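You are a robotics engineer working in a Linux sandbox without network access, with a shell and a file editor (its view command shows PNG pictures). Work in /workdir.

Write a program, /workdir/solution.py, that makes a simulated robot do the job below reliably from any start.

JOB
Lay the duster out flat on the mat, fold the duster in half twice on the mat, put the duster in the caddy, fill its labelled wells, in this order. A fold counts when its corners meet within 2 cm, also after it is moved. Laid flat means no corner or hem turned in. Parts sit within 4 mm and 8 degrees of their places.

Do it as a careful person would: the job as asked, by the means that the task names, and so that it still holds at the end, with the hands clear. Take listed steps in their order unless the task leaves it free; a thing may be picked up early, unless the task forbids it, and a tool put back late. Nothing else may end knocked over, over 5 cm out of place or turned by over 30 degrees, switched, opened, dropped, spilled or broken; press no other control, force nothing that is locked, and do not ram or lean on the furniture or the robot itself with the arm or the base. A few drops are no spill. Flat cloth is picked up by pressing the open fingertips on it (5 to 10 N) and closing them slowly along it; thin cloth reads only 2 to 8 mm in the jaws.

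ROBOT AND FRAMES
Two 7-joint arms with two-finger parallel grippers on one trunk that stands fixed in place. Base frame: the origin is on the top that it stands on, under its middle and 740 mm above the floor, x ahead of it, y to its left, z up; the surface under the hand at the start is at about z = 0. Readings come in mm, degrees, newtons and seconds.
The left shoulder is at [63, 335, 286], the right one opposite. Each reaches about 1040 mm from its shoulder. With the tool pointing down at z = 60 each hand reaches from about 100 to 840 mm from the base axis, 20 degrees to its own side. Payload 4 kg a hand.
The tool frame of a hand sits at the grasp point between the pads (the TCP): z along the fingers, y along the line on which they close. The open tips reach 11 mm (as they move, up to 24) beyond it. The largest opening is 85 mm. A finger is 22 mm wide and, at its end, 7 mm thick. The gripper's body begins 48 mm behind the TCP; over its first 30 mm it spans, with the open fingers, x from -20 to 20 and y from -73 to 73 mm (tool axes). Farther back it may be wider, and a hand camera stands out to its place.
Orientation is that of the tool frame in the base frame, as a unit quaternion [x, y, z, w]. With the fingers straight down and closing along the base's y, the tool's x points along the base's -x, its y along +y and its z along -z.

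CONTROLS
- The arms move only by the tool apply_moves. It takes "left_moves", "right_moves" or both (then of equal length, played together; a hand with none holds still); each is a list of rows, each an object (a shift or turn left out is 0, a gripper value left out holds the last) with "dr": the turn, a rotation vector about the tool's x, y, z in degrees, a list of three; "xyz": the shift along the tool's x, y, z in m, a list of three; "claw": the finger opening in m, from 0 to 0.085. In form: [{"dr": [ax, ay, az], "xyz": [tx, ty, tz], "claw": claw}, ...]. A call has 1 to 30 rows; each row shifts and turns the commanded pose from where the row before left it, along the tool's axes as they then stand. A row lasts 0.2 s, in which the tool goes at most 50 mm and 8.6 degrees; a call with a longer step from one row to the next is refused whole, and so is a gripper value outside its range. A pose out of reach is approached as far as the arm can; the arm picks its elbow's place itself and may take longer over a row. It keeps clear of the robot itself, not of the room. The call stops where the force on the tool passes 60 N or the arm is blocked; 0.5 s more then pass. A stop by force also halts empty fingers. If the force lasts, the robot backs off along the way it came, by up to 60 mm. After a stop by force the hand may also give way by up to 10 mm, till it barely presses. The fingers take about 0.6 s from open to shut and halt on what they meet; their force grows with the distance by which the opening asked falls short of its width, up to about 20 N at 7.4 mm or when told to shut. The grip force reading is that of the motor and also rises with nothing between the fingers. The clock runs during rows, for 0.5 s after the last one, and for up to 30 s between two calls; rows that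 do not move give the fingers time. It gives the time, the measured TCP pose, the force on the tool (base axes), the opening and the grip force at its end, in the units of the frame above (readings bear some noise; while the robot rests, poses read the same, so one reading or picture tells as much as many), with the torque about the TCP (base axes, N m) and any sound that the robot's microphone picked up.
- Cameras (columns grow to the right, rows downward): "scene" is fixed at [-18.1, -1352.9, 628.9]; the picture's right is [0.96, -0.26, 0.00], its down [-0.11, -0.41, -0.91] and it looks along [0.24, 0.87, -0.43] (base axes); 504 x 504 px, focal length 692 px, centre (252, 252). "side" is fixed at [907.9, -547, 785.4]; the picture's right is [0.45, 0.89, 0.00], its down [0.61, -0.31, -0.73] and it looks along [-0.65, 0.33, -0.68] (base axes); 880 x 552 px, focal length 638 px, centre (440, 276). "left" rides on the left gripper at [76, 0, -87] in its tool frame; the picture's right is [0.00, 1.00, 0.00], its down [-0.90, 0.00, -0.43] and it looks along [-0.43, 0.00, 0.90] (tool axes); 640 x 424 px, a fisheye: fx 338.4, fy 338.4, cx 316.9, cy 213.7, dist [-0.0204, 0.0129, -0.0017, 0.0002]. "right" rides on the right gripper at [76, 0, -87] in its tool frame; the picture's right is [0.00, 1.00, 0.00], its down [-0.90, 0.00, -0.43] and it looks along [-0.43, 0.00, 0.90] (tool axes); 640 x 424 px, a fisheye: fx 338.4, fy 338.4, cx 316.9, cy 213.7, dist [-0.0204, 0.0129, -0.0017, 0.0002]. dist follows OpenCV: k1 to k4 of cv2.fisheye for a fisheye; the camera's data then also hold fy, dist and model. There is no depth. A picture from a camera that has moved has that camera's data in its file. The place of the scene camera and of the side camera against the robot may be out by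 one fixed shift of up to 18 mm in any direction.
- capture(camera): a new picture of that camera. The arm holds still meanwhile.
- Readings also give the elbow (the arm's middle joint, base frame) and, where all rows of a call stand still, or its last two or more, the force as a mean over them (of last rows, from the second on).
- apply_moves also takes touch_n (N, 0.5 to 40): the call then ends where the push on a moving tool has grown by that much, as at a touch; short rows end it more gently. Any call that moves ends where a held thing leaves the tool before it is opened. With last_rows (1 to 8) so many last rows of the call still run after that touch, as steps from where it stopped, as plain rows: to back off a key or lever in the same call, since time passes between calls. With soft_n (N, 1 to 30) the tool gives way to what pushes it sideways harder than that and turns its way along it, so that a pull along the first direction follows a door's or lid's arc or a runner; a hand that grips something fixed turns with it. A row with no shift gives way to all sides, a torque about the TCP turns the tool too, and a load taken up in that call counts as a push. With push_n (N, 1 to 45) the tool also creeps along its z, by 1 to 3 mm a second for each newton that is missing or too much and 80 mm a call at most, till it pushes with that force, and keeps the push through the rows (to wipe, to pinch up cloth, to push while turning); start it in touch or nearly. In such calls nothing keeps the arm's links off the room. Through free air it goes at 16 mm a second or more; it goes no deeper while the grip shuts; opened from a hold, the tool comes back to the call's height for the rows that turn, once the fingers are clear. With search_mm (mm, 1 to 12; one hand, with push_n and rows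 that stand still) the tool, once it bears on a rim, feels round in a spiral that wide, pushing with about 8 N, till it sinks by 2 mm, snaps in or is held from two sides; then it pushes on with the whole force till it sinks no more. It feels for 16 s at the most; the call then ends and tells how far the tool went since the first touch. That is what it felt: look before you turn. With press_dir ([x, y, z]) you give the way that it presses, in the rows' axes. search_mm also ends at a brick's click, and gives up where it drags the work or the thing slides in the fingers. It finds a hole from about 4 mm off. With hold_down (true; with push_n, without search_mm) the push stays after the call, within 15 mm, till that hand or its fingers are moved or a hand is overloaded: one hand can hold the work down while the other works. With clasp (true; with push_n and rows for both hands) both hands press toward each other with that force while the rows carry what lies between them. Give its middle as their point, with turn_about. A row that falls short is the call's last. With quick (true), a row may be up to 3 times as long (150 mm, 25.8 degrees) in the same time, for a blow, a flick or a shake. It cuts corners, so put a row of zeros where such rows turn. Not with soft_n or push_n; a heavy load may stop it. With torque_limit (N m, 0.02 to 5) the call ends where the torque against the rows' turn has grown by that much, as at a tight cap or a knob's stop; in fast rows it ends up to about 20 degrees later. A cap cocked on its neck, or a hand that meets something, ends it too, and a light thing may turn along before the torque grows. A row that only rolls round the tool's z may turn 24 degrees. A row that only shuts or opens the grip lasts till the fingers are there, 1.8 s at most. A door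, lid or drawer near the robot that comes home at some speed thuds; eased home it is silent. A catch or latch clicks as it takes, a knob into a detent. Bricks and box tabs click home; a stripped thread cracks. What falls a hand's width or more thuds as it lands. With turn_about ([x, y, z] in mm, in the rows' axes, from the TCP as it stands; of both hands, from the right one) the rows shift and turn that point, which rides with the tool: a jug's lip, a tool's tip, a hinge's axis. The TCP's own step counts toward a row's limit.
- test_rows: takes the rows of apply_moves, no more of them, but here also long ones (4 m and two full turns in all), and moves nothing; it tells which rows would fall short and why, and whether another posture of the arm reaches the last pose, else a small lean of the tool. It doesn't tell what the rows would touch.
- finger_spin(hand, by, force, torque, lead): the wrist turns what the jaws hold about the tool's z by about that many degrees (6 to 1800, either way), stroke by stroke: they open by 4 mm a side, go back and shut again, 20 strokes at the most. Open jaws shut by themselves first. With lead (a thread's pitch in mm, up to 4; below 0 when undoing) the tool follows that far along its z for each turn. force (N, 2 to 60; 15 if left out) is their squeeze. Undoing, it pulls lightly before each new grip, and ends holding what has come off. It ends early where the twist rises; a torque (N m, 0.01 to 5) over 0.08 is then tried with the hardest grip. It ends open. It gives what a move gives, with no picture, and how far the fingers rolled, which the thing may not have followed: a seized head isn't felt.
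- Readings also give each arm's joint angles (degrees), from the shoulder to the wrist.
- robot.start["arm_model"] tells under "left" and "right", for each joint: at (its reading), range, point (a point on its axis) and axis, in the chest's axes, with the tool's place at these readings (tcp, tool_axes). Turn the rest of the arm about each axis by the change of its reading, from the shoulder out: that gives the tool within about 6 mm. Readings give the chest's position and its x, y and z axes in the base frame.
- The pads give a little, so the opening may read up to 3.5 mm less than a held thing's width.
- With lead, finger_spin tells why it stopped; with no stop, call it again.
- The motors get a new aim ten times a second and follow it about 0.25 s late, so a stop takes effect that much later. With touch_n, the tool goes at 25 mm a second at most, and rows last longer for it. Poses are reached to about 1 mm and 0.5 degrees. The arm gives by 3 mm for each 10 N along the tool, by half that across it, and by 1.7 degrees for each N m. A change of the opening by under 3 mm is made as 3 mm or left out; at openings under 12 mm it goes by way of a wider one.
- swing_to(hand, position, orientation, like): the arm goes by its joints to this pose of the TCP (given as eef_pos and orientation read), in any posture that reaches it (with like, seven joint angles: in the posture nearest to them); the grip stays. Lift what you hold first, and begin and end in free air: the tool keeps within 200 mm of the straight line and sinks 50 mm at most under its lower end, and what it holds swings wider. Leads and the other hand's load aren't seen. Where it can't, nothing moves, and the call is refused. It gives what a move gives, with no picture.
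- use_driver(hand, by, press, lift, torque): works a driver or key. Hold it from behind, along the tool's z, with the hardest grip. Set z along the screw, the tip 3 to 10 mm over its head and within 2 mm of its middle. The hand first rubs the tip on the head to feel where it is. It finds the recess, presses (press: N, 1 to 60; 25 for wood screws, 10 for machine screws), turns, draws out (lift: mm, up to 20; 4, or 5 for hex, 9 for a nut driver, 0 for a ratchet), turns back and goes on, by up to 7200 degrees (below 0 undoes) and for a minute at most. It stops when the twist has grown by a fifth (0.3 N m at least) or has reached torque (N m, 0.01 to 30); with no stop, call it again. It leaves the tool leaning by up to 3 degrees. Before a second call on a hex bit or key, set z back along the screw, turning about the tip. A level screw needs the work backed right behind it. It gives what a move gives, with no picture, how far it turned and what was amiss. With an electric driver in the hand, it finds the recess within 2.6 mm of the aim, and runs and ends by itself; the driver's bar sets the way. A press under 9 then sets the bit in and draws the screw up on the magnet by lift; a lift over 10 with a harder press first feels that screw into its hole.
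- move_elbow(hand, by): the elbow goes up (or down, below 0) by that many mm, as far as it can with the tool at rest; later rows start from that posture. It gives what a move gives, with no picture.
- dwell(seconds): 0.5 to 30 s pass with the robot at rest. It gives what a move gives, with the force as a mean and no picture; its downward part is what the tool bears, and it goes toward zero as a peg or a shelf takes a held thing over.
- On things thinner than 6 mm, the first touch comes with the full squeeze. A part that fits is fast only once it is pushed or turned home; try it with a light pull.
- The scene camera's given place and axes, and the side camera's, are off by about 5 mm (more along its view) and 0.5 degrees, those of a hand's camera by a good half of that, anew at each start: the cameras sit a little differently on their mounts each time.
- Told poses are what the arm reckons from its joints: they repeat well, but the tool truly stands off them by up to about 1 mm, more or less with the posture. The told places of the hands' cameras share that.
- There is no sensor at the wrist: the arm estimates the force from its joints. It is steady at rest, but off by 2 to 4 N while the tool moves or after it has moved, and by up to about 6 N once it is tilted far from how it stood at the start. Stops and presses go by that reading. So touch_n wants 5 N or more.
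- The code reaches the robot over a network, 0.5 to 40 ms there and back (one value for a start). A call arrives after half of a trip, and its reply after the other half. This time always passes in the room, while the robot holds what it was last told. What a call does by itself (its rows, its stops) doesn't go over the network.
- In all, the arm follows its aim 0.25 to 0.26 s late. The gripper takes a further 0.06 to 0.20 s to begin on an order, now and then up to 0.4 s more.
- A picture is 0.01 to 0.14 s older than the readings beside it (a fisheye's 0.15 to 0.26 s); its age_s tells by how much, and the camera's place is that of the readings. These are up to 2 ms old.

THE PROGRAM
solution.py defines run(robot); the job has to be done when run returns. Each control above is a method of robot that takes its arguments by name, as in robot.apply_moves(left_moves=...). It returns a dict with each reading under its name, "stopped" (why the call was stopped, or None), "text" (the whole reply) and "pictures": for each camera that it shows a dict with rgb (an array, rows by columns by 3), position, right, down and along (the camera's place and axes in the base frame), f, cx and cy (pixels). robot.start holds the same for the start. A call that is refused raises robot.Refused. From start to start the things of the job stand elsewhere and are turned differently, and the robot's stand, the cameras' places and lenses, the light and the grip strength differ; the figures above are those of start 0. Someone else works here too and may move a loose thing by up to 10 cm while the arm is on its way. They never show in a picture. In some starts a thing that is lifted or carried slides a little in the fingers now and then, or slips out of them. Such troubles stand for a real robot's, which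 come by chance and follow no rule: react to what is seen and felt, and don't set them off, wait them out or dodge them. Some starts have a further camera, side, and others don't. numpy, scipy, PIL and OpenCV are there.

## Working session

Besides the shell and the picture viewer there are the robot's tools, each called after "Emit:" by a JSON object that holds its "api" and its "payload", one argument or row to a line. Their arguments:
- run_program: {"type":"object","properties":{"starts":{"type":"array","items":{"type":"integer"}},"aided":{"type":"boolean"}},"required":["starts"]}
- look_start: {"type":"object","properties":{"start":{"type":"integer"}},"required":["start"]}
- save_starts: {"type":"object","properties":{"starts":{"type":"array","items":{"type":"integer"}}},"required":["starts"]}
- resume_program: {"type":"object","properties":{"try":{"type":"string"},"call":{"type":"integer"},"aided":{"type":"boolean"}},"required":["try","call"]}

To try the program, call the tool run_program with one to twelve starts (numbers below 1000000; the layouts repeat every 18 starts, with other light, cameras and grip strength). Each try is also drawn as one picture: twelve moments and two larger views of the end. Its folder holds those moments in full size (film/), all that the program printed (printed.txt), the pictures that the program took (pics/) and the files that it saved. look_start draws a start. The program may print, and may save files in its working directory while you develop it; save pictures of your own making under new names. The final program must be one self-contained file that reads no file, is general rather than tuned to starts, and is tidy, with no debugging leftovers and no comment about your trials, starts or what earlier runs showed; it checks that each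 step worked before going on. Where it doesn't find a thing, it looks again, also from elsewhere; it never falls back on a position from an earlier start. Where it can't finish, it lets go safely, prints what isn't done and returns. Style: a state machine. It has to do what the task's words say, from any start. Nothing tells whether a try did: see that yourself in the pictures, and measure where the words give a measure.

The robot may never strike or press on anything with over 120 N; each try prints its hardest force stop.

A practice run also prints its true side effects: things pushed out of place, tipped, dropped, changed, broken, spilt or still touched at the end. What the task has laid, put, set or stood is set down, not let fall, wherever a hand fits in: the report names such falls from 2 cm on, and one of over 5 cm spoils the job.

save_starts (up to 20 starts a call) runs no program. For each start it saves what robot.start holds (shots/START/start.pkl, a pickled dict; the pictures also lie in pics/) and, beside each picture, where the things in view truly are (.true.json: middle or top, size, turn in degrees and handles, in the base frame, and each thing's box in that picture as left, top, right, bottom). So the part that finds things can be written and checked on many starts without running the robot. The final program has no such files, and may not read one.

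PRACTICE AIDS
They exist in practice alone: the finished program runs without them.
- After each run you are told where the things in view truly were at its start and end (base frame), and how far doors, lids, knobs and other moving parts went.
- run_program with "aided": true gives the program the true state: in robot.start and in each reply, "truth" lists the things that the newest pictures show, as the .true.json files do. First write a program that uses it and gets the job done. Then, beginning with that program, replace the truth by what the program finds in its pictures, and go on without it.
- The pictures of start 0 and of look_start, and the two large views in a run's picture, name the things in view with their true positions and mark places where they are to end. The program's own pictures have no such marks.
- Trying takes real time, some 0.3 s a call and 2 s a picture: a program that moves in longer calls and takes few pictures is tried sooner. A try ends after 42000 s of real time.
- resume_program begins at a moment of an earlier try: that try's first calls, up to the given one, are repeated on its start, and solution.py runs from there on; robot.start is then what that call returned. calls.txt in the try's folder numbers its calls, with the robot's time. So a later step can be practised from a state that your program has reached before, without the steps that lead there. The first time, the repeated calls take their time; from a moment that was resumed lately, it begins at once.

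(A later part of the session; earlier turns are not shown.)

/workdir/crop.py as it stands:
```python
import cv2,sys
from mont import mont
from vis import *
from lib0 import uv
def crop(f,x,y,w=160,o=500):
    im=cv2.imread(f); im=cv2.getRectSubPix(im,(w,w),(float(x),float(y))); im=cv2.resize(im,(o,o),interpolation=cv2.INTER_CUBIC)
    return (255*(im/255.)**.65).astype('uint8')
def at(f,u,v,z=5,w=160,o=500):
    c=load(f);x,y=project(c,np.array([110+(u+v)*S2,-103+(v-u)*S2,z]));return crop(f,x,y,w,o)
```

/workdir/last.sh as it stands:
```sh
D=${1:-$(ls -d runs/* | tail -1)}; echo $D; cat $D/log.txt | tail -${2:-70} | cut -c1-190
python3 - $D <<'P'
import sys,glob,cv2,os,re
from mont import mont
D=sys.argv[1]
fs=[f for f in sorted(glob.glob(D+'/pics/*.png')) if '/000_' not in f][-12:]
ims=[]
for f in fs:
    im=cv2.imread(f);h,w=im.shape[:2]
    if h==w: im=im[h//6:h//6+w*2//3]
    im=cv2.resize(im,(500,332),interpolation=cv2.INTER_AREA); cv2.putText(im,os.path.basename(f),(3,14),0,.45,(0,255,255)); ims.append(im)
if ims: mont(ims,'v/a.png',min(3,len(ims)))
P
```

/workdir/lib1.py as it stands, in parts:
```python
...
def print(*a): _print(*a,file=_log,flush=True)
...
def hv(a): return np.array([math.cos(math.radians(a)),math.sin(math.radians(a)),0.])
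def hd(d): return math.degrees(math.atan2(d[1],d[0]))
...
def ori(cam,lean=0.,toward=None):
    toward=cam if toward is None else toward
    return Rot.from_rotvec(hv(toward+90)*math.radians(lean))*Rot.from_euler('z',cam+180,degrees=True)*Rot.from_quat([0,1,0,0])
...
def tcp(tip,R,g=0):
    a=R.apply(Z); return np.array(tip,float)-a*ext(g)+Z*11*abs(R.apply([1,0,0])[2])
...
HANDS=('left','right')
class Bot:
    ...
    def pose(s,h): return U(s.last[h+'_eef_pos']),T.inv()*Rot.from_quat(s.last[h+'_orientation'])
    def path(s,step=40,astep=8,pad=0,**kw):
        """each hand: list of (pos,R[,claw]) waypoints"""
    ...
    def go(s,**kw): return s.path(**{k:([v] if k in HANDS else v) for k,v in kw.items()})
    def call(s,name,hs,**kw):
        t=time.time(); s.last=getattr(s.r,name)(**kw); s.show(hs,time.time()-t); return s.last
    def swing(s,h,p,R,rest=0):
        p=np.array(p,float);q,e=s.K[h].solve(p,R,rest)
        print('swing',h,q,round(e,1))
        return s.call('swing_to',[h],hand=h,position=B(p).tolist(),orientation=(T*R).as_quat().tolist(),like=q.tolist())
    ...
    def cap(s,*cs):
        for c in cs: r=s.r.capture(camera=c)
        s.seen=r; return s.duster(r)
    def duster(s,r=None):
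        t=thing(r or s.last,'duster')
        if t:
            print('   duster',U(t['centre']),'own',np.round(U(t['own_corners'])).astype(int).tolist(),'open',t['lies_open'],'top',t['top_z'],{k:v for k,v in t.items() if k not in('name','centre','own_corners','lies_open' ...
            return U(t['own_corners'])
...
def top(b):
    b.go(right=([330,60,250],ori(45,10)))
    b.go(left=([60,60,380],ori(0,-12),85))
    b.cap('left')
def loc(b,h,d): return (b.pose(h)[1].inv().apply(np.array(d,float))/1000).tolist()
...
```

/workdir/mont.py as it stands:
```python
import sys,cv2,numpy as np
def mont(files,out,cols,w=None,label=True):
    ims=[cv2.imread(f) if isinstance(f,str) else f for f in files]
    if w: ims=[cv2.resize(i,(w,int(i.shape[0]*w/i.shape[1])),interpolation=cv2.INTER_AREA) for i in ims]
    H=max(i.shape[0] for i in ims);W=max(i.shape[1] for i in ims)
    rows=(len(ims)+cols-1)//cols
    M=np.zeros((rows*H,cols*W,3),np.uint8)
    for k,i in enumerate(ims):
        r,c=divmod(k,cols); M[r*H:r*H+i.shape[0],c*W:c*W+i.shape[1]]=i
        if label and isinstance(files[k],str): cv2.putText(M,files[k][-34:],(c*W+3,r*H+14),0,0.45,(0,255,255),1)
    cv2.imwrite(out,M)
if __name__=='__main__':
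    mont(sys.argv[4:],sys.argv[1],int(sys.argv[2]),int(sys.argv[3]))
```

View /workdir/v/a.png

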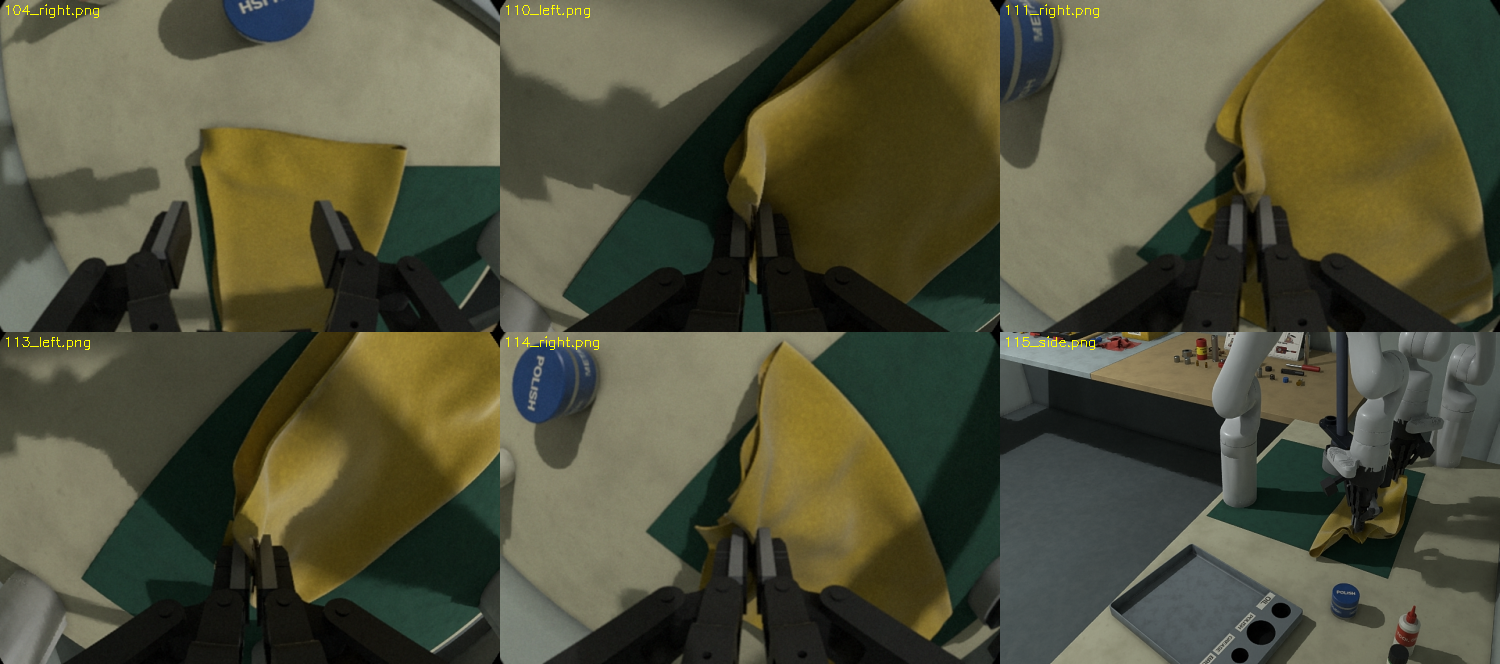

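```bash
cd /workdir && python3 -c "
from crop import *
from mont import mont
mont([at('runs/036_start4/pics/152_left.png',-70,215,10,200,500),at('runs/035_start4/pics/142_left.png',-70,215,10,200,500),at('runs/034_start4/pics/120_left.png',-70,215,10,200,500),at('runs/036_start4/pics/160_left.png',-70,215,10,200,500),at('runs/035_start4/pics/129_left.png',-60,200,10,200,500),at('runs/034_start4/pics/125_left.png',0,130,10,200,500)],'v/a.png',3)"
```

```text
(no output)
```

View /workdir/v/a.png

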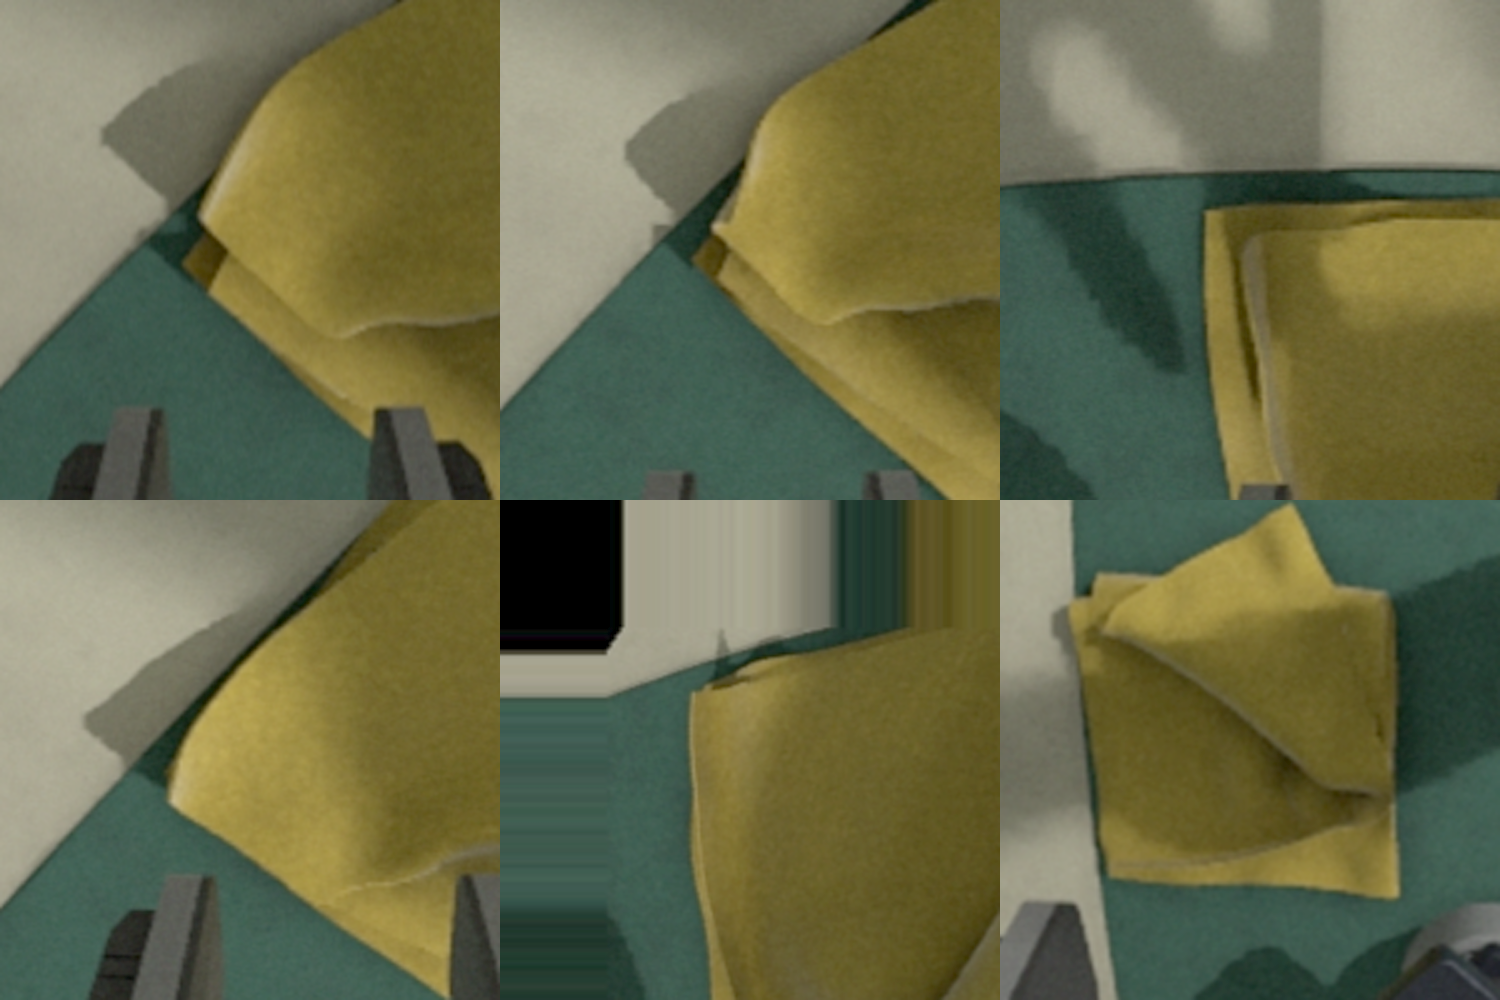

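```bash
cd /workdir && cat >> lib1.py <<'E'
def squeeze(b,hs,op,push=6,st=5):
    rows=[{}]*3+[{'claw':g/1000} for g in list(np.arange(op-st,11.9,-st))+[0]]+[{}]*3
    kw={'press_dir':b.pose(hs[0])[1].inv().apply(-Z).tolist()} if len(hs)==1 else {}
    b.call('apply_moves',hs,**{h+'_moves':rows for h in hs},push_n=push,**kw)
    return b.duster()
def WP(*ws,op=0,c=None): return [(tcp(w[:3],ori(*w[3:]),op),ori(*w[3:]),c) for w in ws]
E
cat > e30.py <<'E'
def run(robot):
    b=Bot(robot)
    c=b.duster(robot.start)
    op=30
    l0=c[1][:2]-[23,13];r0=np.array([247,60.])
    b.go(right=([250,50,150],ori(90),op))
    b.swing('left',[245,225,150],ori(90,8))
    b.path(left=WP((*l0,50,90,8),(*l0,9,90,8),op=op,c=op),right=WP((*r0,50,90),(*r0,9,90),op=op,c=op))
    c=squeeze(b,HANDS,op)
    b.cap('left','right')
    T=(c[2]+c[3])/2;lf=T[:2]+[34,-13]
    b.path(left=WP((215,210,40,90,8),(150,207,100,90,8),(90,205,130,90,8),(15,205,90,90,8),(lf[0]+15,lf[1],45,90,8),(*lf,16,90,8)),
           right=WP((220,60,40,90),(160,62,95,90),(110,64,125,90),(55,70,100,90),(25,78,75,90),(12,82,55,90)),step=20)
    b.cap('side','left')
    b.go(left=(None,None,30),pad=1);b.duster()
    b.path(left=WP((lf[0],lf[1]+10,100,90,12),op=30));c=b.cap('left')
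    p=c[0][:2];hn=hd(np.r_[p-[-10,60],0]);en=hn-90
    print('hem normal',hn)
    b.path(left=WP((80,200,130,60,15),(*p,100,hn,15),op=30));b.cap('left')
    q=p-hv(en)[:2]*23-hv(hn)[:2]*13
    b.path(left=WP((*q,40,hn,15),(*q,6,hn,15),op=30))
    c=squeeze(b,['left'],op)
    b.cap('left')
    T=(c[2]+c[3])/2;lf=T[:2]+[34,-13];rf=np.array([-86+34,60.])
    b.path(left=WP((q[0]-15,q[1]+25,60,hn+15,15),(90,200,135,75,12),(15,205,100,90,8),(lf[0]+15,lf[1],50,90,8),(*lf,20,90,8)),
           right=WP((12,75,65,90),(12,66,80,90),(-10,62,65,90),(rf[0]+10,rf[1],40,90),(*rf,20,90)),step=20)
    b.cap('side','left','right')
    b.go(left=(None,None,30),right=(None,None,26),pad=1);b.duster()
    b.go(left=(b.pose('left')[0]+[0,10,80],None),right=(b.pose('right')[0]+[5,5,80],None))
    b.cap('right')
    b.go(right=([330,60,250],ori(45,10)),left=([0,200,250],ori(0)))
    top(b)
E
cat lib1.py e30.py > solution.py
```

```text
(no output)
```

Emit:
{"api": "resume_program", "payload": {
  "try": "031_start4",
  "call": 73,
  "aided": true
}}

```text
start 4: the program ran to its end; ended at 204 s after 28 calls; force stops 0; side effects: none; picture: runs/037_start4/film.png
truly, at the start (base frame, mm): duster middle [393.0, -526.0, 17.0], its own corners [[247.0, -512.0, 12.0], [364.0, -676.0, 5.0], [498.0, -587.0, 5.0], [402.0, -381.0, 5.0]], 34% lying open; mat top [110.0, -103.0, 2.0], turned 45.0 degrees; caddy top [391.0, -525.0, 4.0], turned 34.0 degrees; caddy middle [423.0, -503.0, 13.0], turned -56.0 degrees; tool oil dropper middle [174.0, -436.0, 54.0], turned -32.0 degrees; polish tin middle [396.0, -254.0, 23.0], turned 71.0 degrees; grease stick middle [266.0, -404.0, 40.0], turned 110.0 degrees; round brush middle [287.0, -322.0, 53.0], turned -50.0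 degrees; deep twenty-four socket middle [585.0, -682.0, 33.0], turned -57.0 degrees; spark plug socket middle [641.0, -623.0, 32.0], turned -66.0 degrees; short thirty-two socket middle [524.0, -744.0, 19.0], turned 151.0 degrees; tall socket extension middle [639.0, -740.0, 63.0], turned -75.0 degrees; deep eighteen socket middle [576.0, -797.0, 33.0], turned 165.0 degrees; drive adaptor middle [705.0, -565.0, 20.0], turned -58.0 degrees; deep twenty-seven socket middle [699.0, -679.0, 33.0], turned -60.0 degrees; short twenty-four socket middle [756.0, -619.0, 19.0], turned 175.0 degrees
truly, at the end (base frame, mm): duster middle [283.0, -74.0, 5.0], its own corners [[473.0, -143.0, 1.0], [471.0, -130.0, 4.0], [225.0, 108.0, 4.0], [219.0, 104.0, 3.0]], 52% lying open; mat top [110.0, -103.0, 2.0], turned 45.0 degrees; caddy top [391.0, -525.0, 4.0], turned 34.0 degrees; caddy middle [423.0, -503.0, 13.0], turned -56.0 degrees; tool oil dropper middle [601.0, -171.0, 54.0], turned 146.0 degrees; polish tin middle [488.0, -234.0, 23.0], turned 67.0 degrees; grease stick middle [652.0, -227.0, 40.0], turned -96.0 degrees; round brush middle [708.0, -276.0, 53.0], turned 85.0 degrees
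```

```bash
cd /workdir && sh last.sh
```

```text
runs/037_start4
   duster [ 88.4 136.5   5. ] own [[274, 217, 1], [264, 226, 11], [-84, 221, 4], [-84, 214, 3]] open 0.51 top 20.0 {}
t=158.7 rt=1 r [250.5  49.6 149.8] F=[0.3, -0.8, 0.1] gap=29.7 g=0.0 J=[-20  15 -45 129  16  42   9] elb=[ 224 -158  693] 
swing left [ 45.1  45.2  -0.1  68.4  -8.6  66.6 -86.7] 0.0
t=163.0 rt=2 l [244.9 225.  149.3] F=[0.0, 0.8, 0.2] gap=85.1 g=0.1 J=[ 46  45   1  69  -9  66 -87] elb=[-44 273 583] 
t=164.4 rt=2 l [240.5 215.7  34.4] F=[-0.5, 1.9, 0.3] gap=29.7 g=0.0 J=[ 46  53   0  75 -10  52 -84] elb=[ -4 271 537] 
t=164.4 rt=2 r [246.4  60.2  32.5] F=[-0.4, -0.2, 1.2] gap=29.7 g=0.0 J=[  4  33 -21 136  41  17 -16] elb=[277 -30 641] 
t=175.3 rt=35 l [241.2 214.   28.3] F=[0.2, 2.0, 6.0] gap=0.0 g=20.2 J=[ 46  54   0  76 -10  51 -84] elb=[ -1 269 534] 
t=175.3 rt=35 r [247.2  60.7  26.3] F=[0.3, -0.7, 4.5] gap=0.0 g=20.3 J=[  6  33 -18 136  42  15 -17] elb=[276 -21 638] 
   duster [101.1 139.3   5. ] own [[288, 216, 3], [279, 223, 6], [-68, 231, 4], [-69, 224, 3]] open 0.52 top 17.0 {}
   duster [101.1 139.3   5. ] own [[288, 216, 3], [279, 223, 6], [-68, 231, 4], [-69, 224, 3]] open 0.52 top 17.0 {}
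t=180.2 rt=6 l [-34.9 218.4  38.7] F=[-0.4, 0.9, 0.0] gap=0.0 g=19.8 J=[ 42  31  -6 132 -17  17 -76] elb=[-124  289  645] 
t=180.2 rt=6 r [11.5 81.7 78.3] F=[-0.6, -1.4, 0.2] gap=0.0 g=20.4 J=[ 43  27 -32 131  30  29 -53] elb=[139  -6 661] 
   duster [101.1 139.3   5. ] own [[288, 217, 3], [278, 224, 4], [-68, 231, 4], [-69, 224, 3]] open 0.52 top 17.0 {}
t=181.4 rt=2 l [-35.  218.4  38.7] F=[-0.4, 0.8, 0.0] gap=30.0 g=0.1 J=[ 42  31  -6 132 -17  17 -76] elb=[-123  289  645] 
   duster [101.1 139.3   5. ] own [[288, 217, 3], [278, 224, 4], [-68, 231, 4], [-69, 224, 3]] open 0.52 top 17.0 {}
t=182.5 rt=1 l [-34.4 229.6 126.1] F=[-0.3, 1.8, 0.9] gap=30.0 g=0.0 J=[ 35  18  -7 127 -17  37 -72] elb=[-214  299  686] 
   duster [101.1 139.3   5. ] own [[288, 217, 3], [278, 224, 4], [-68, 231, 4], [-69, 224, 3]] open 0.52 top 17.0 {}
hem normal 27.811083806315853
t=185.2 rt=2 l [293.4 219.4 125.4] F=[-0.2, 0.2, -1.7] gap=30.0 g=0.0 J=[ 44  69 -12  24   4 100 -32] elb=[ 52 284 436] 
   duster [101.1 139.3   5. ] own [[288, 217, 3], [278, 224, 4], [-68, 231, 4], [-69, 224, 3]] open 0.52 top 17.0 {}
t=186.3 rt=1 l [271.2 234.8  32.6] F=[-0.3, 1.7, -0.3] gap=30.0 g=0.1 J=[ 41  69 -12  43   4  82 -31] elb=[ 49 303 441] 
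t=189.2 rt=8 l [273.6 233.7  26.5] F=[-1.2, 0.9, 5.7] gap=0.0 g=20.1 J=[ 41  69 -12  43   4  81 -30] elb=[ 50 304 438] 
   duster [101.8 142.8   4. ] own [[282, 230, 0], [274, 235, 0], [-68, 231, 4], [-69, 223, 3]] open 0.52 top 17.0 {}
   duster [101.8 142.8   4. ] own [[282, 230, 0], [274, 235, 0], [-68, 231, 4], [-69, 223, 3]] open 0.52 top 17.0 {}
t=194.8 rt=6 l [-36.8 217.9  42.5] F=[-0.1, 1.0, -0.5] gap=0.0 g=20.5 J=[ 42  31  -6 132 -15  18 -78] elb=[-128  286  648] 
t=194.8 rt=6 r [-51.5  60.   44. ] F=[-0.4, -0.7, 0.3] gap=0.0 g=20.9 J=[ 60  33 -25 130  36  24 -71] elb=[ 71  24 641] 
   duster [101.8 142.8   5. ] own [[285, 228, 1], [274, 236, 4], [-68, 231, 4], [-69, 223, 3]] open 0.52 top 17.0 {}
t=196.1 rt=2 l [-36.9 217.9  42.7] F=[-0.1, 0.7, -0.5] gap=30.0 g=0.1 J=[ 42  31  -6 132 -15  18 -78] elb=[-128  287  648] 
t=196.1 rt=2 r [-51.4  59.9  44.2] F=[-0.4, -0.3, -0.1] gap=26.0 g=0.0 J=[ 60  33 -25 131  36  23 -71] elb=[ 72  23 641] 
   duster [101.8 142.8   5. ] own [[285, 228, 1], [274, 236, 4], [-68, 231, 4], [-69, 223, 3]] open 0.52 top 17.0 {}
t=197.2 rt=1 l [-36.3 227.8 123.3] F=[-0.3, 1.0, 0.9] gap=30.0 g=0.1 J=[ 43  17  -2 128 -12  36 -80] elb=[-216  281  687] 
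t=197.2 rt=1 r [-48.1  64.8 124.8] F=[0.1, -0.5, -0.3] gap=26.0 g=0.0 J=[ 47  22 -39 125  22  39 -57] elb=[126 -40 677] 
   duster [101.8 142.8   5. ] own [[285, 228, 1], [274, 236, 4], [-68, 231, 4], [-69, 223, 3]] open 0.52 top 17.0 {}
t=200.9 rt=2 l [  0.8 198.8 249.1] F=[-1.2, 1.5, 0.7] gap=30.0 g=0.1 J=[ 41  11 -19 106   4  64 -16] elb=[-265  282  700] 
t=200.9 rt=2 r [329.   60.9 251.1] F=[-0.2, -1.8, 0.9] gap=26.0 g=0.1 J=[-13  15 -23 102   4  74 -12] elb=[ 220 -144  693] 
t=202.3 rt=1 r [330.7  59.6 250.2] F=[-0.2, -1.3, 0.7] gap=26.0 g=0.0 J=[-13  15 -23 102   5  74 -11] elb=[ 220 -144  692] 
t=204.0 rt=1 l [ 59.8  60.2 380.5] F=[-0.3, 1.2, 1.5] gap=85.1 g=0.0 J=[ 58  13 -24  81  13  78 -38] elb=[-251  257  697] 
   duster [101.8 142.8   5. ] own [[285, 228, 1], [274, 236, 4], [-68, 231, 4], [-69, 223, 3]] open 0.52 top 17.0 {}
```

View /workdir/v/a.png

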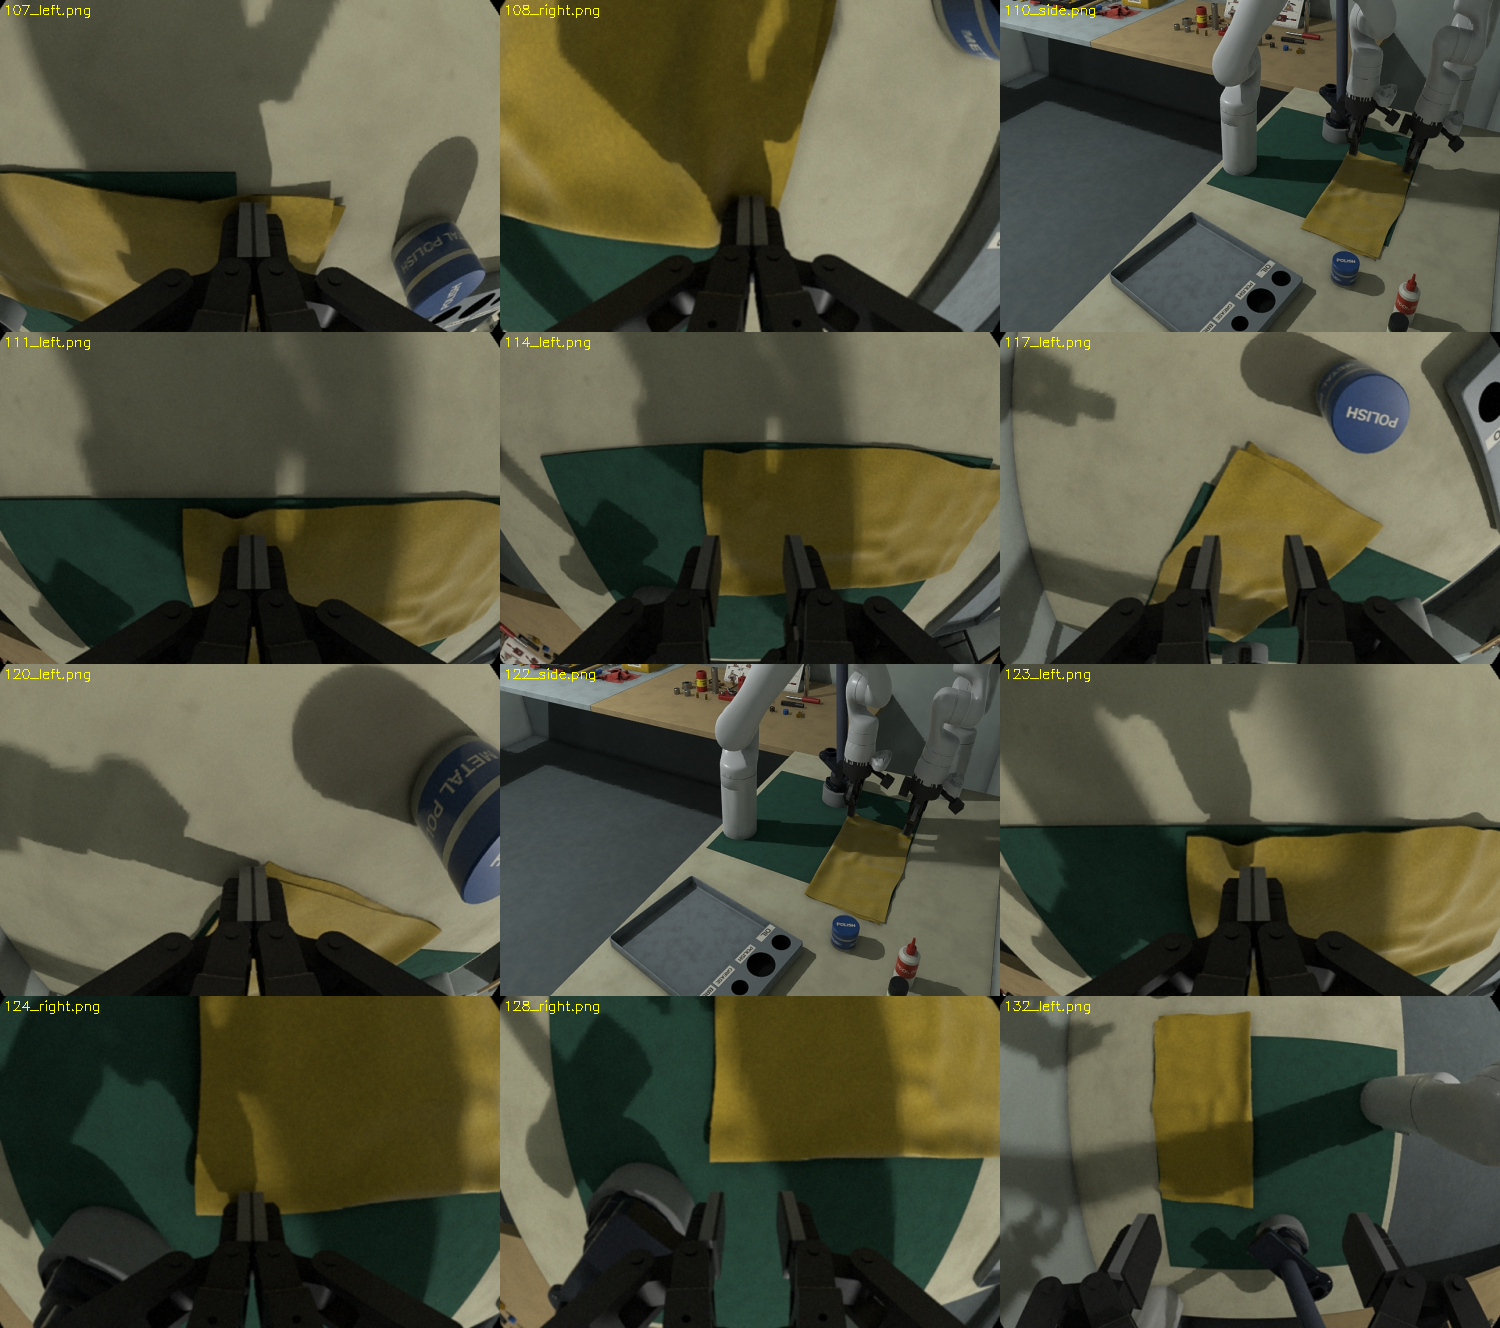

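```bash
cd /workdir && tail -1 runs/037_start4/calls.txt && cat >> lib1.py <<'E'
def squeeze2(b,ins,op,push=7,st=6,lead=4,end=0,follow=1.):
    """ins: hand -> inward unit vector; inner finger static"""
    hs=list(ins);rows={h:[{}]*3 for h in hs};g0=op
    for k,g in enumerate(list(np.arange(op-st,max(end+2,11.9),-st))+[end]):
        for h in hs: rows[h].append({'claw':g/1000,'xyz':loc(b,h,ins[h]*((g0-g)/2*follow+(lead if k==0 else 0)))})
        g0=g
    kw={'press_dir':b.pose(hs[0])[1].inv().apply(-Z).tolist()} if len(hs)==1 else {}
    b.call('apply_moves',hs,**{h+'_moves':rows[h]+[{}]*3 for h in hs},push_n=push,**kw)
    return b.duster()
def ori2(cam,lean,roll,out): return Rot.from_rotvec(hv(out+90)*math.radians(roll))*ori(cam,lean)
E
cat > e31.py <<'E'
def run(robot):
    b=Bot(robot)
    c=b.duster(robot.start)
    op=40
    l0=c[1][:2]-[23,13];r0=np.array([279-23,50+15.])
    b.go(right=([250,50,150],ori(90),op),left=([0,200,300],ori(20)))
    b.swing('left',[245,235,150],ori(90,8))
    b.cap('right')
    RL=ori2(90,8,2,0);RR=ori2(90,0,2,0)
    b.path(left=[(tcp([*l0,z],RL,op),RL,op) for z in(50,8)],right=[(tcp([*r0,z],RR,op),RR,op) for z in(50,8)])
    c=squeeze2(b,{h:hv(180) for h in HANDS},op,8)
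    b.cap('left','right')
    if min(b.last[h+'_finger_gap'] for h in HANDS)<.8: return
    T=(c[2]+c[3])/2;lf=T[:2]+[34,-13]
    b.path(left=WP((215,220,40,90,8),(160,215,100,90,8),(100,212,130,90,8),(25,212,90,90,8),(lf[0]+15,lf[1],45,90,8),(*lf,16,90,8)),
           right=WP((220,65,40,90),(170,68,95,90),(120,72,125,90),(65,78,100,90),(38,86,75,90),(25,90,55,90)),step=20)
    b.cap('side','left')
    b.go(left=(None,None,30),pad=1);b.duster()
    b.path(left=WP((lf[0],lf[1]+10,100,90,12),op=30));c=b.cap('left')
    p=c[0][:2];hn=hd(np.r_[p-[5,75],0]);en=hn-90
    print('hem normal',hn)
    b.path(left=WP((80,200,130,60,15),(*p,100,hn,15),op=30,c=op));b.cap('left')
    q=p-hv(en)[:2]*23-hv(hn)[:2]*15
    b.path(left=WP((*q,40,hn,10),(*q,6,hn,10),op=op))
    c=squeeze2(b,{'left':-hv(en)},op,8)
    b.cap('left')
    if min(b.last[h+'_finger_gap'] for h in HANDS)<.8: return
    T=(c[2]+c[3])/2;lf=T[:2]+[34,-13];rf=np.array([-68+34,66.])
    b.path(left=WP((q[0]-15,q[1]+30,60,hn+15,15),(100,205,135,75,12),(25,212,100,90,8),(lf[0]+15,lf[1],50,90,8),(*lf,20,90,8)),
           right=WP((25,82,65,90),(25,72,80,90),(5,68,65,90),(rf[0]+10,rf[1],40,90),(*rf,20,90)),step=20)
    b.cap('side','left','right')
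    b.go(left=(None,None,30),right=(None,None,26),pad=1);b.duster()
    b.go(left=(b.pose('left')[0]+[0,10,80],None),right=(b.pose('right')[0]+[5,5,80],None))
    b.cap('right')
    b.go(right=([330,60,250],ori(45,10)),left=([0,200,250],ori(0)))
    top(b)
E
cat lib1.py e31.py > solution.py
```

```text
101 204.0 s capture
```

Emit:
{"api": "resume_program", "payload": {
  "try": "037_start4",
  "call": 101,
  "aided": true
}}

```text
start 4: the program ran to its end; ended at 239 s after 29 calls; force stops 0; side effects: none; picture: runs/038_start4/film.png
truly, at the start (base frame, mm): duster middle [393.0, -526.0, 17.0], its own corners [[247.0, -512.0, 12.0], [364.0, -676.0, 5.0], [498.0, -587.0, 5.0], [402.0, -381.0, 5.0]], 34% lying open; mat top [110.0, -103.0, 2.0], turned 45.0 degrees; caddy top [391.0, -525.0, 4.0], turned 34.0 degrees; caddy middle [423.0, -503.0, 13.0], turned -56.0 degrees; tool oil dropper middle [174.0, -436.0, 54.0], turned -32.0 degrees; polish tin middle [396.0, -254.0, 23.0], turned 71.0 degrees; grease stick middle [266.0, -404.0, 40.0], turned 110.0 degrees; round brush middle [287.0, -322.0, 53.0], turned -50.0 degrees; deep twenty-four socket middle [585.0, -682.0, 33.0], turned -57.0 degrees; spark plug socket middle [641.0, -623.0, 32.0], turned -66.0 degrees; short thirty-two socket middle [524.0, -744.0, 19.0], turned 151.0 degrees; tall socket extension middle [639.0, -740.0, 63.0], turned -75.0 degrees; deep eighteen socket middle [576.0, -797.0, 33.0], turned 165.0 degrees; drive adaptor middle [705.0, -565.0, 20.0], turned -58.0 degrees; deep twenty-seven socket middle [699.0, -679.0, 33.0], turned -60.0 degrees; short twenty-four socket middle [756.0, -619.0, 19.0], turned 175.0 degrees
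truly, at the end (base frame, mm): duster middle [219.0, -7.0, 8.0], its own corners [[231.0, 103.0, 17.0], [242.0, -13.0, 7.0], [213.0, 116.0, 5.0], [212.0, 110.0, 4.0]], 26% lying open; mat top [110.0, -103.0, 2.0], turned 45.0 degrees; caddy top [391.0, -525.0, 4.0], turned 34.0 degrees; caddy middle [423.0, -503.0, 13.0], turned -56.0 degrees; tool oil dropper middle [601.0, -171.0, 54.0], turned 146.0 degrees; polish tin middle [488.0, -234.0, 23.0], turned 67.0 degrees; grease stick middle [652.0, -227.0, 40.0], turned -96.0 degrees; round brush middle [708.0, -276.0, 53.0], turned 85.0 degrees
```

```bash
cd /workdir && sh last.sh
```

```text
runs/038_start4
   duster [101.8 142.8   5. ] own [[285, 228, 1], [274, 236, 4], [-68, 231, 4], [-69, 223, 3]] open 0.52 top 17.0 {}
t=205.9 rt=1 l [  0.1 200.4 299.7] F=[0.2, 0.8, -0.2] gap=85.1 g=0.0 J=[ 42   7 -16 101   2  72 -34] elb=[-291  279  704] 
t=205.9 rt=1 r [249.1  50.1 150.8] F=[1.2, -0.6, 0.6] gap=40.0 g=0.0 J=[-10  13 -33 129  11  41  15] elb=[ 204 -150  697] 
swing left [ 44.1  45.2  -0.1  68.4  -8.6  66.8 -85.8] 0.0
t=209.2 rt=2 l [244.9 234.9 149.4] F=[0.4, 2.0, -0.4] gap=85.1 g=0.1 J=[ 44  45   0  68  -9  67 -85] elb=[-43 280 582] 
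   duster [101.8 142.8   5. ] own [[285, 228, 1], [274, 236, 4], [-68, 231, 4], [-69, 223, 3]] open 0.52 top 17.0 {}
t=210.5 rt=2 l [252.1 226.8  32.5] F=[-0.7, 1.0, 0.4] gap=40.3 g=0.1 J=[ 45  56   0  70 -10  57 -85] elb=[  7 274 522] 
t=210.5 rt=2 r [256.3  65.6  29.5] F=[0.5, -1.0, 0.6] gap=40.0 g=0.0 J=[  4  33 -17 134  27  17   1] elb=[281 -28 639] 
t=213.2 rt=12 l [230.9 224.9  28.6] F=[2.5, -0.2, 7.7] gap=2.8 g=2.7 J=[ 45  53   0  77 -10  52 -84] elb=[ -4 273 537] 
t=213.2 rt=12 r [234.5  66.3  28.3] F=[3.4, -4.3, 8.3] gap=4.8 g=24.9 J=[ 10  33 -14 136  27  14  -3] elb=[260 -16 641] 
   duster [ 98.3 143.5   5. ] own [[281, 221, 1], [246, 231, 2], [-69, 231, 4], [-69, 224, 3]] open 0.49 top 20.0 {}
   duster [ 98.3 143.5   5. ] own [[281, 221, 1], [246, 231, 2], [-69, 231, 4], [-69, 224, 3]] open 0.49 top 20.0 {}
t=218.3 rt=23 l [-37.1 219.2  40.5] F=[0.0, -0.5, 1.3] gap=2.8 g=3.2 J=[ 42  31  -6 132 -16  18 -77] elb=[-126  287  647] 
t=218.3 rt=23 r [23.3 87.7 77.3] F=[0.7, -1.8, 0.5] gap=4.5 g=25.3 J=[ 46  26 -24 130  22  27 -41] elb=[129 -14 665] 
   duster [ 27.6 145.   12. ] own [[128, 127, 22], [-24, 223, 8], [-76, 231, 4], [-75, 225, 3]] open 0.29 top 67.0 {}
t=219.5 rt=4 l [-37.1 219.2  40.6] F=[0.2, -0.3, 1.2] gap=30.0 g=0.0 J=[ 42  31  -6 132 -16  18 -77] elb=[-126  287  647] 
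   duster [ 27.6 145.   12. ] own [[129, 127, 21], [-23, 225, 8], [-75, 231, 4], [-75, 225, 3]] open 0.29 top 67.0 {}
t=220.6 rt=4 l [-34.6 229.8 125.1] F=[-0.1, 0.7, 0.1] gap=30.0 g=0.0 J=[ 35  18  -7 127 -17  36 -73] elb=[-214  299  686] 
   duster [ 27.6 145.   12. ] own [[129, 127, 21], [-23, 225, 8], [-75, 231, 4], [-75, 225, 3]] open 0.29 top 67.0 {}
hem normal 22.911424934699806
t=222.9 rt=9 l [133.9 128.8 125.5] F=[-1.3, 1.0, -1.0] gap=40.0 g=0.1 J=[ 47  46 -18  77   4  71 -40] elb=[-41 267 580] 
   duster [ 27.6 145.   12. ] own [[129, 127, 21], [-23, 225, 8], [-75, 231, 4], [-75, 225, 3]] open 0.29 top 67.0 {}
t=224.0 rt=5 l [110.3 143.8  30.1] F=[0.7, -0.8, -1.6] gap=40.0 g=0.3 J=[ 47  48 -16  92   8  49 -42] elb=[-28 266 567] 
t=226.7 rt=13 l [102.2 165.   29.8] F=[-1.4, -1.9, 7.7] gap=2.5 g=24.9 J=[ 44  47 -16  96   8  46 -40] elb=[-35 279 574] 
   duster [ 29.  147.8  12. ] own [[115, 169, 9], [-21, 225, 8], [-76, 230, 4], [-75, 223, 3]] open 0.28 top 67.0 {}
   duster [ 29.  147.8  12. ] own [[115, 169, 9], [-21, 225, 8], [-76, 230, 4], [-75, 223, 3]] open 0.28 top 67.0 {}
t=231.0 rt=21 l [-43.4 217.4  42.9] F=[-0.4, 1.4, -0.2] gap=2.5 g=25.1 J=[ 42  30  -7 133 -14  18 -79] elb=[-130  288  650] 
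t=231.0 rt=21 r [-34.1  65.6  44.8] F=[1.4, -1.9, 0.4] gap=4.5 g=24.7 J=[ 63  31 -17 132  25  20 -56] elb=[ 65  10 648] 
   duster [  9.9 145.7  10. ] own [[-42, 232, 23], [31, 158, 7], [-79, 229, 4], [-78, 223, 3]] open 0.26 top 38.0 {}
t=232.4 rt=5 l [-43.3 217.4  43. ] F=[-0.5, 1.5, -0.5] gap=30.5 g=0.0 J=[ 42  30  -7 133 -14  18 -79] elb=[-130  288  650] 
t=232.4 rt=5 r [-34.   65.5  44.8] F=[1.5, -1.9, 0.2] gap=26.3 g=0.0 J=[ 63  31 -17 132  25  20 -56] elb=[ 65  10 648] 
   duster [  9.9 145.7   9. ] own [[-44, 232, 18], [30, 158, 6], [-80, 228, 4], [-78, 223, 3]] open 0.26 top 30.0 {}
t=233.6 rt=4 l [-42.6 228.  123.5] F=[0.5, 0.2, -0.4] gap=30.5 g=0.0 J=[ 42  17  -4 128 -11  36 -81] elb=[-219  283  688] 
t=233.6 rt=4 r [-29.1  71.2 125.5] F=[-0.1, -0.1, -0.8] gap=26.3 g=0.0 J=[ 52  20 -28 126  15  37 -45] elb=[114 -58 683] 
   duster [  9.2 145.    8. ] own [[-60, 231, 17], [30, 157, 7], [-82, 228, 5], [-78, 223, 4]] open 0.26 top 31.0 {}
t=236.7 rt=2 l [ -0.1 199.7 249.9] F=[-0.2, -0.5, 0.8] gap=30.5 g=0.0 J=[ 40  11 -20 107   4  64 -16] elb=[-267  284  700] 
t=236.7 rt=2 r [330.6  58.1 250.6] F=[-0.3, -2.2, 0.4] gap=26.3 g=0.1 J=[  1  14  -5 103   0  73  -6] elb=[ 198 -129  695] 
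t=237.4 rt=0 r [329.4  59.8 250.5] F=[-0.1, -2.3, 0.7] gap=26.3 g=0.0 J=[  1  14  -5 103   0  73  -6] elb=[ 197 -128  695] 
t=239.1 rt=1 l [ 60.2  60.1 380.2] F=[0.4, 1.6, 1.9] gap=85.1 g=0.1 J=[ 57  13 -26  81  13  78 -39] elb=[-249  257  696] 
   duster [  9.2 145.    8. ] own [[-60, 231, 17], [30, 157, 7], [-82, 228, 5], [-78, 223, 4]] open 0.26 top 31.0 {}
```

View /workdir/v/a.png

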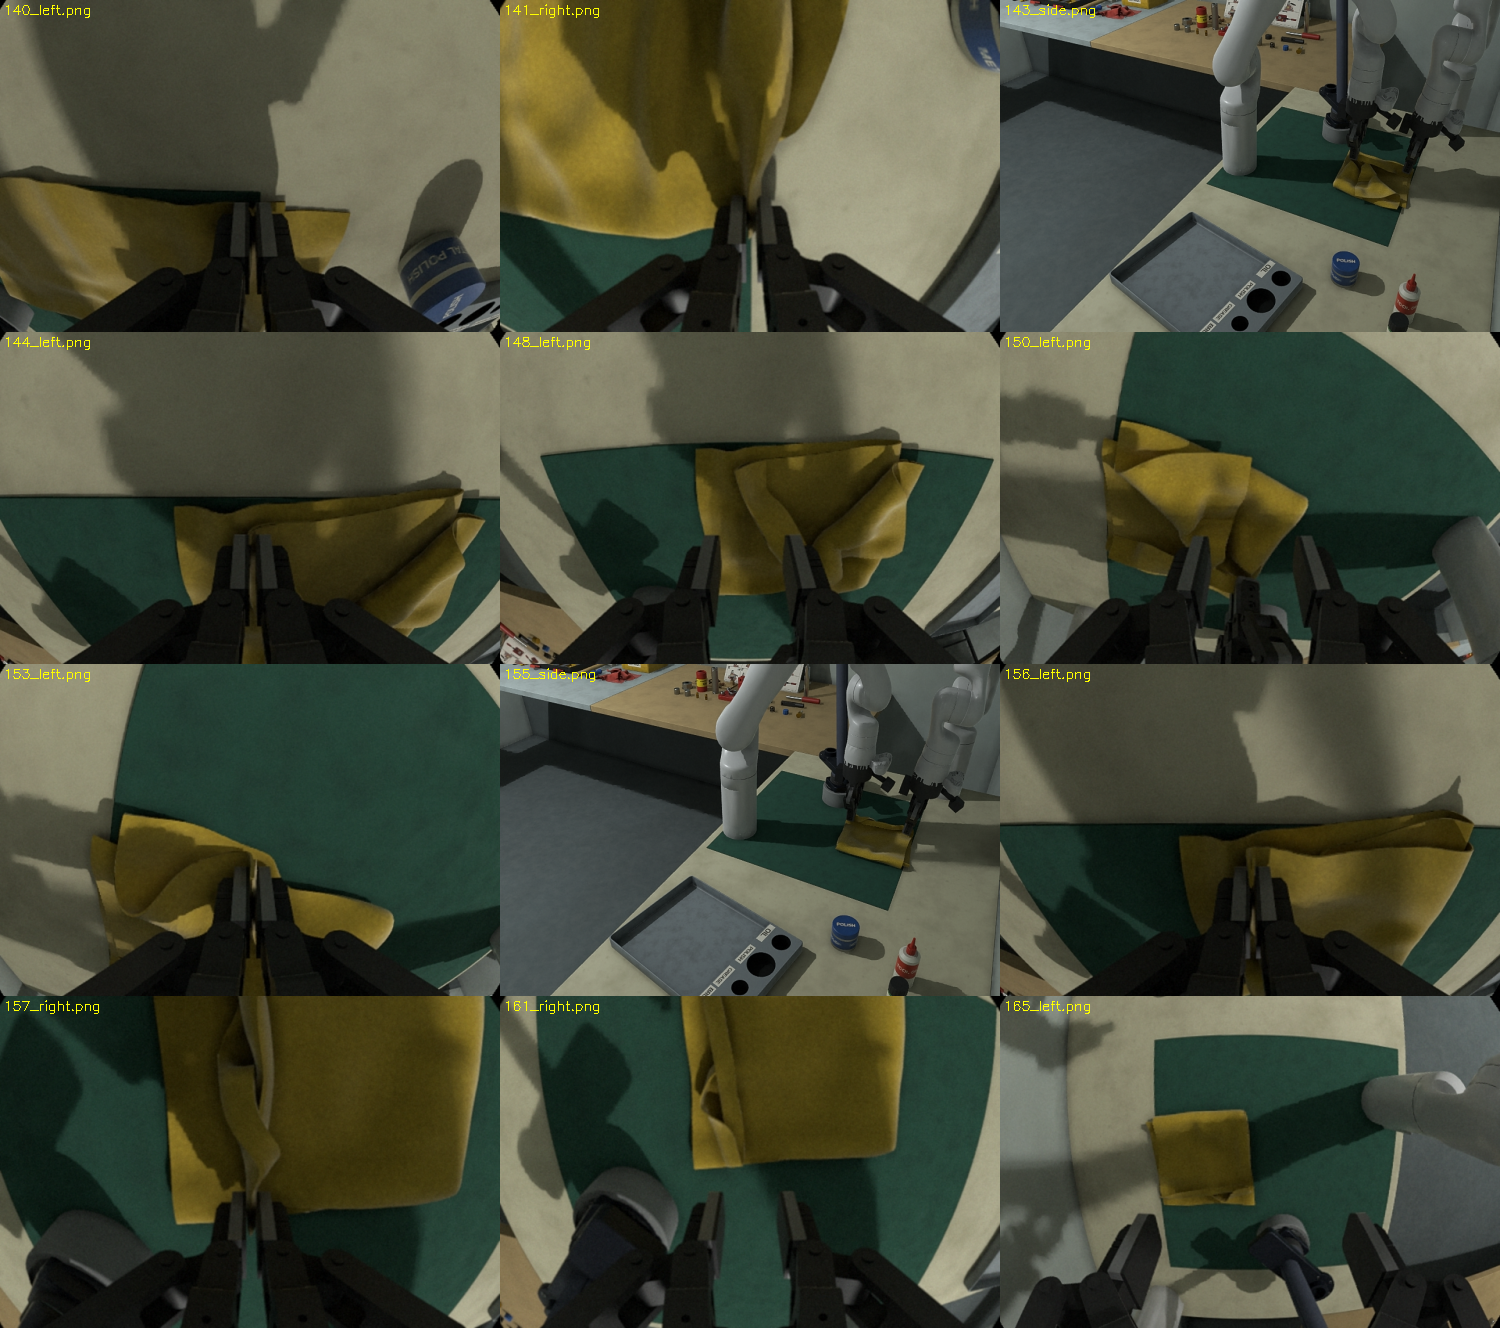

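```bash
cd /workdir; grep -l "Oc=np.array" runs/*/solution.py; sh last.sh runs/030_start4 30
```

```text
runs/030_start4/solution.py
runs/036_start4/solution.py
runs/030_start4
   duster [ 55.2 138.6   7. ] own [[153, 48, 8], [155, 67, 4], [144, 74, 3], [127, 54, 3]] open 0.27 top 37.0 {}
t=189.1 rt=1 l [-150.1  230.4  419.1] F=[0.0, 0.0, 1.2] gap=85.1 g=0.0 J=[ 61 -24   0 104   3  90 -16] elb=[-502  322  671] 
t=192.3 rt=2 r [  6.9 199.2 128.1] F=[-0.9, -0.4, 1.0] gap=49.6 g=0.1 J=[ 45  26 -20 113  10  38 -70] elb=[132 -12 664] 
   duster [ 55.2 138.6   7. ] own [[153, 48, 8], [155, 67, 4], [144, 74, 3], [127, 54, 3]] open 0.27 top 37.0 {}
t=193.7 rt=2 r [-13.2 219.3  32.9] F=[-0.9, -0.8, 0.2] gap=49.6 g=0.0 J=[ 52  39 -13 113  14  23 -75] elb=[ 99  67 614] 
t=196.8 rt=14 r [  3.8 203.2  29.6] F=[0.5, 1.0, 6.0] gap=2.5 g=3.8 J=[ 50  38 -13 118  14  20 -74] elb=[107  61 618] 
   duster [ 55.9 137.9   6. ] own [[154, 51, 10], [157, 68, 4], [146, 74, 3], [129, 54, 3]] open 0.26 top 33.0 {}
   duster [ 55.9 137.9   6. ] own [[154, 51, 10], [157, 68, 4], [146, 74, 3], [129, 54, 3]] open 0.26 top 33.0 {}
t=200.5 rt=16 r [110.   90.2 283.1] F=[-0.3, -1.0, 0.4] gap=2.5 g=3.2 J=[ 33   0 -15 112   0  69 -47] elb=[ 130 -200  707] 
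   duster [ 97.6  76.4 152. ] own [[120, 66, 30], [109, 81, 34], [97, 77, 39], [84, 52, 39]] open 0.1 top 280.0 {}
t=208.2 rt=31 r [359.3  29.6 289.9] F=[-0.5, -1.1, -0.2] gap=2.5 g=3.3 J=[-118  -34  -77  104  -34   85 -144] elb=[ 46  33 630] 
   duster [376.9  34.6 149. ] own [[395, 27, 36], [396, 10, 44], [404, 9, 33], [414, 30, 28]] open 0.11 top 281.0 {}
t=212.3 rt=18 r [488.  -85.8 167.8] F=[-0.3, -0.5, 0.3] gap=2.5 g=3.0 J=[-176  -62  -84  104  -62  106  -90] elb=[361  97 476] 
   duster [476.6 -35.4  50. ] own [[426, 40, 42], [423, 23, 28], [415, 21, 14], [431, 40, 34]] open 0.15 top 159.0 {}
t=213.4 rt=4 r [488.  -85.8 167.8] F=[-0.4, -0.4, 0.5] gap=30.5 g=0.1 J=[-176  -62  -84  104  -62  106  -90] elb=[361  96 476] 
   duster [490.7 -52.3  19. ] own [[427, 30, 38], [423, 16, 18], [413, 20, 12], [431, 30, 37]] open 0.2 top 62.0 {}
t=214.6 rt=1 r [492.1 -88.2 185.9] F=[0.2, -0.8, -1.0] gap=60.5 g=0.1 J=[-175  -57  -87  102  -58  102  -93] elb=[347  82 512] 
t=215.9 rt=1 r [469.7 -59.3 260.3] F=[0.8, -0.1, -0.4] gap=60.5 g=0.0 J=[-153  -53  -72  101  -50   98 -108] elb=[221 131 533] 
   duster [490.7 -52.3  19. ] own [[427, 30, 38], [423, 16, 18], [413, 20, 12], [431, 30, 37]] open 0.2 top 62.0 {}
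```

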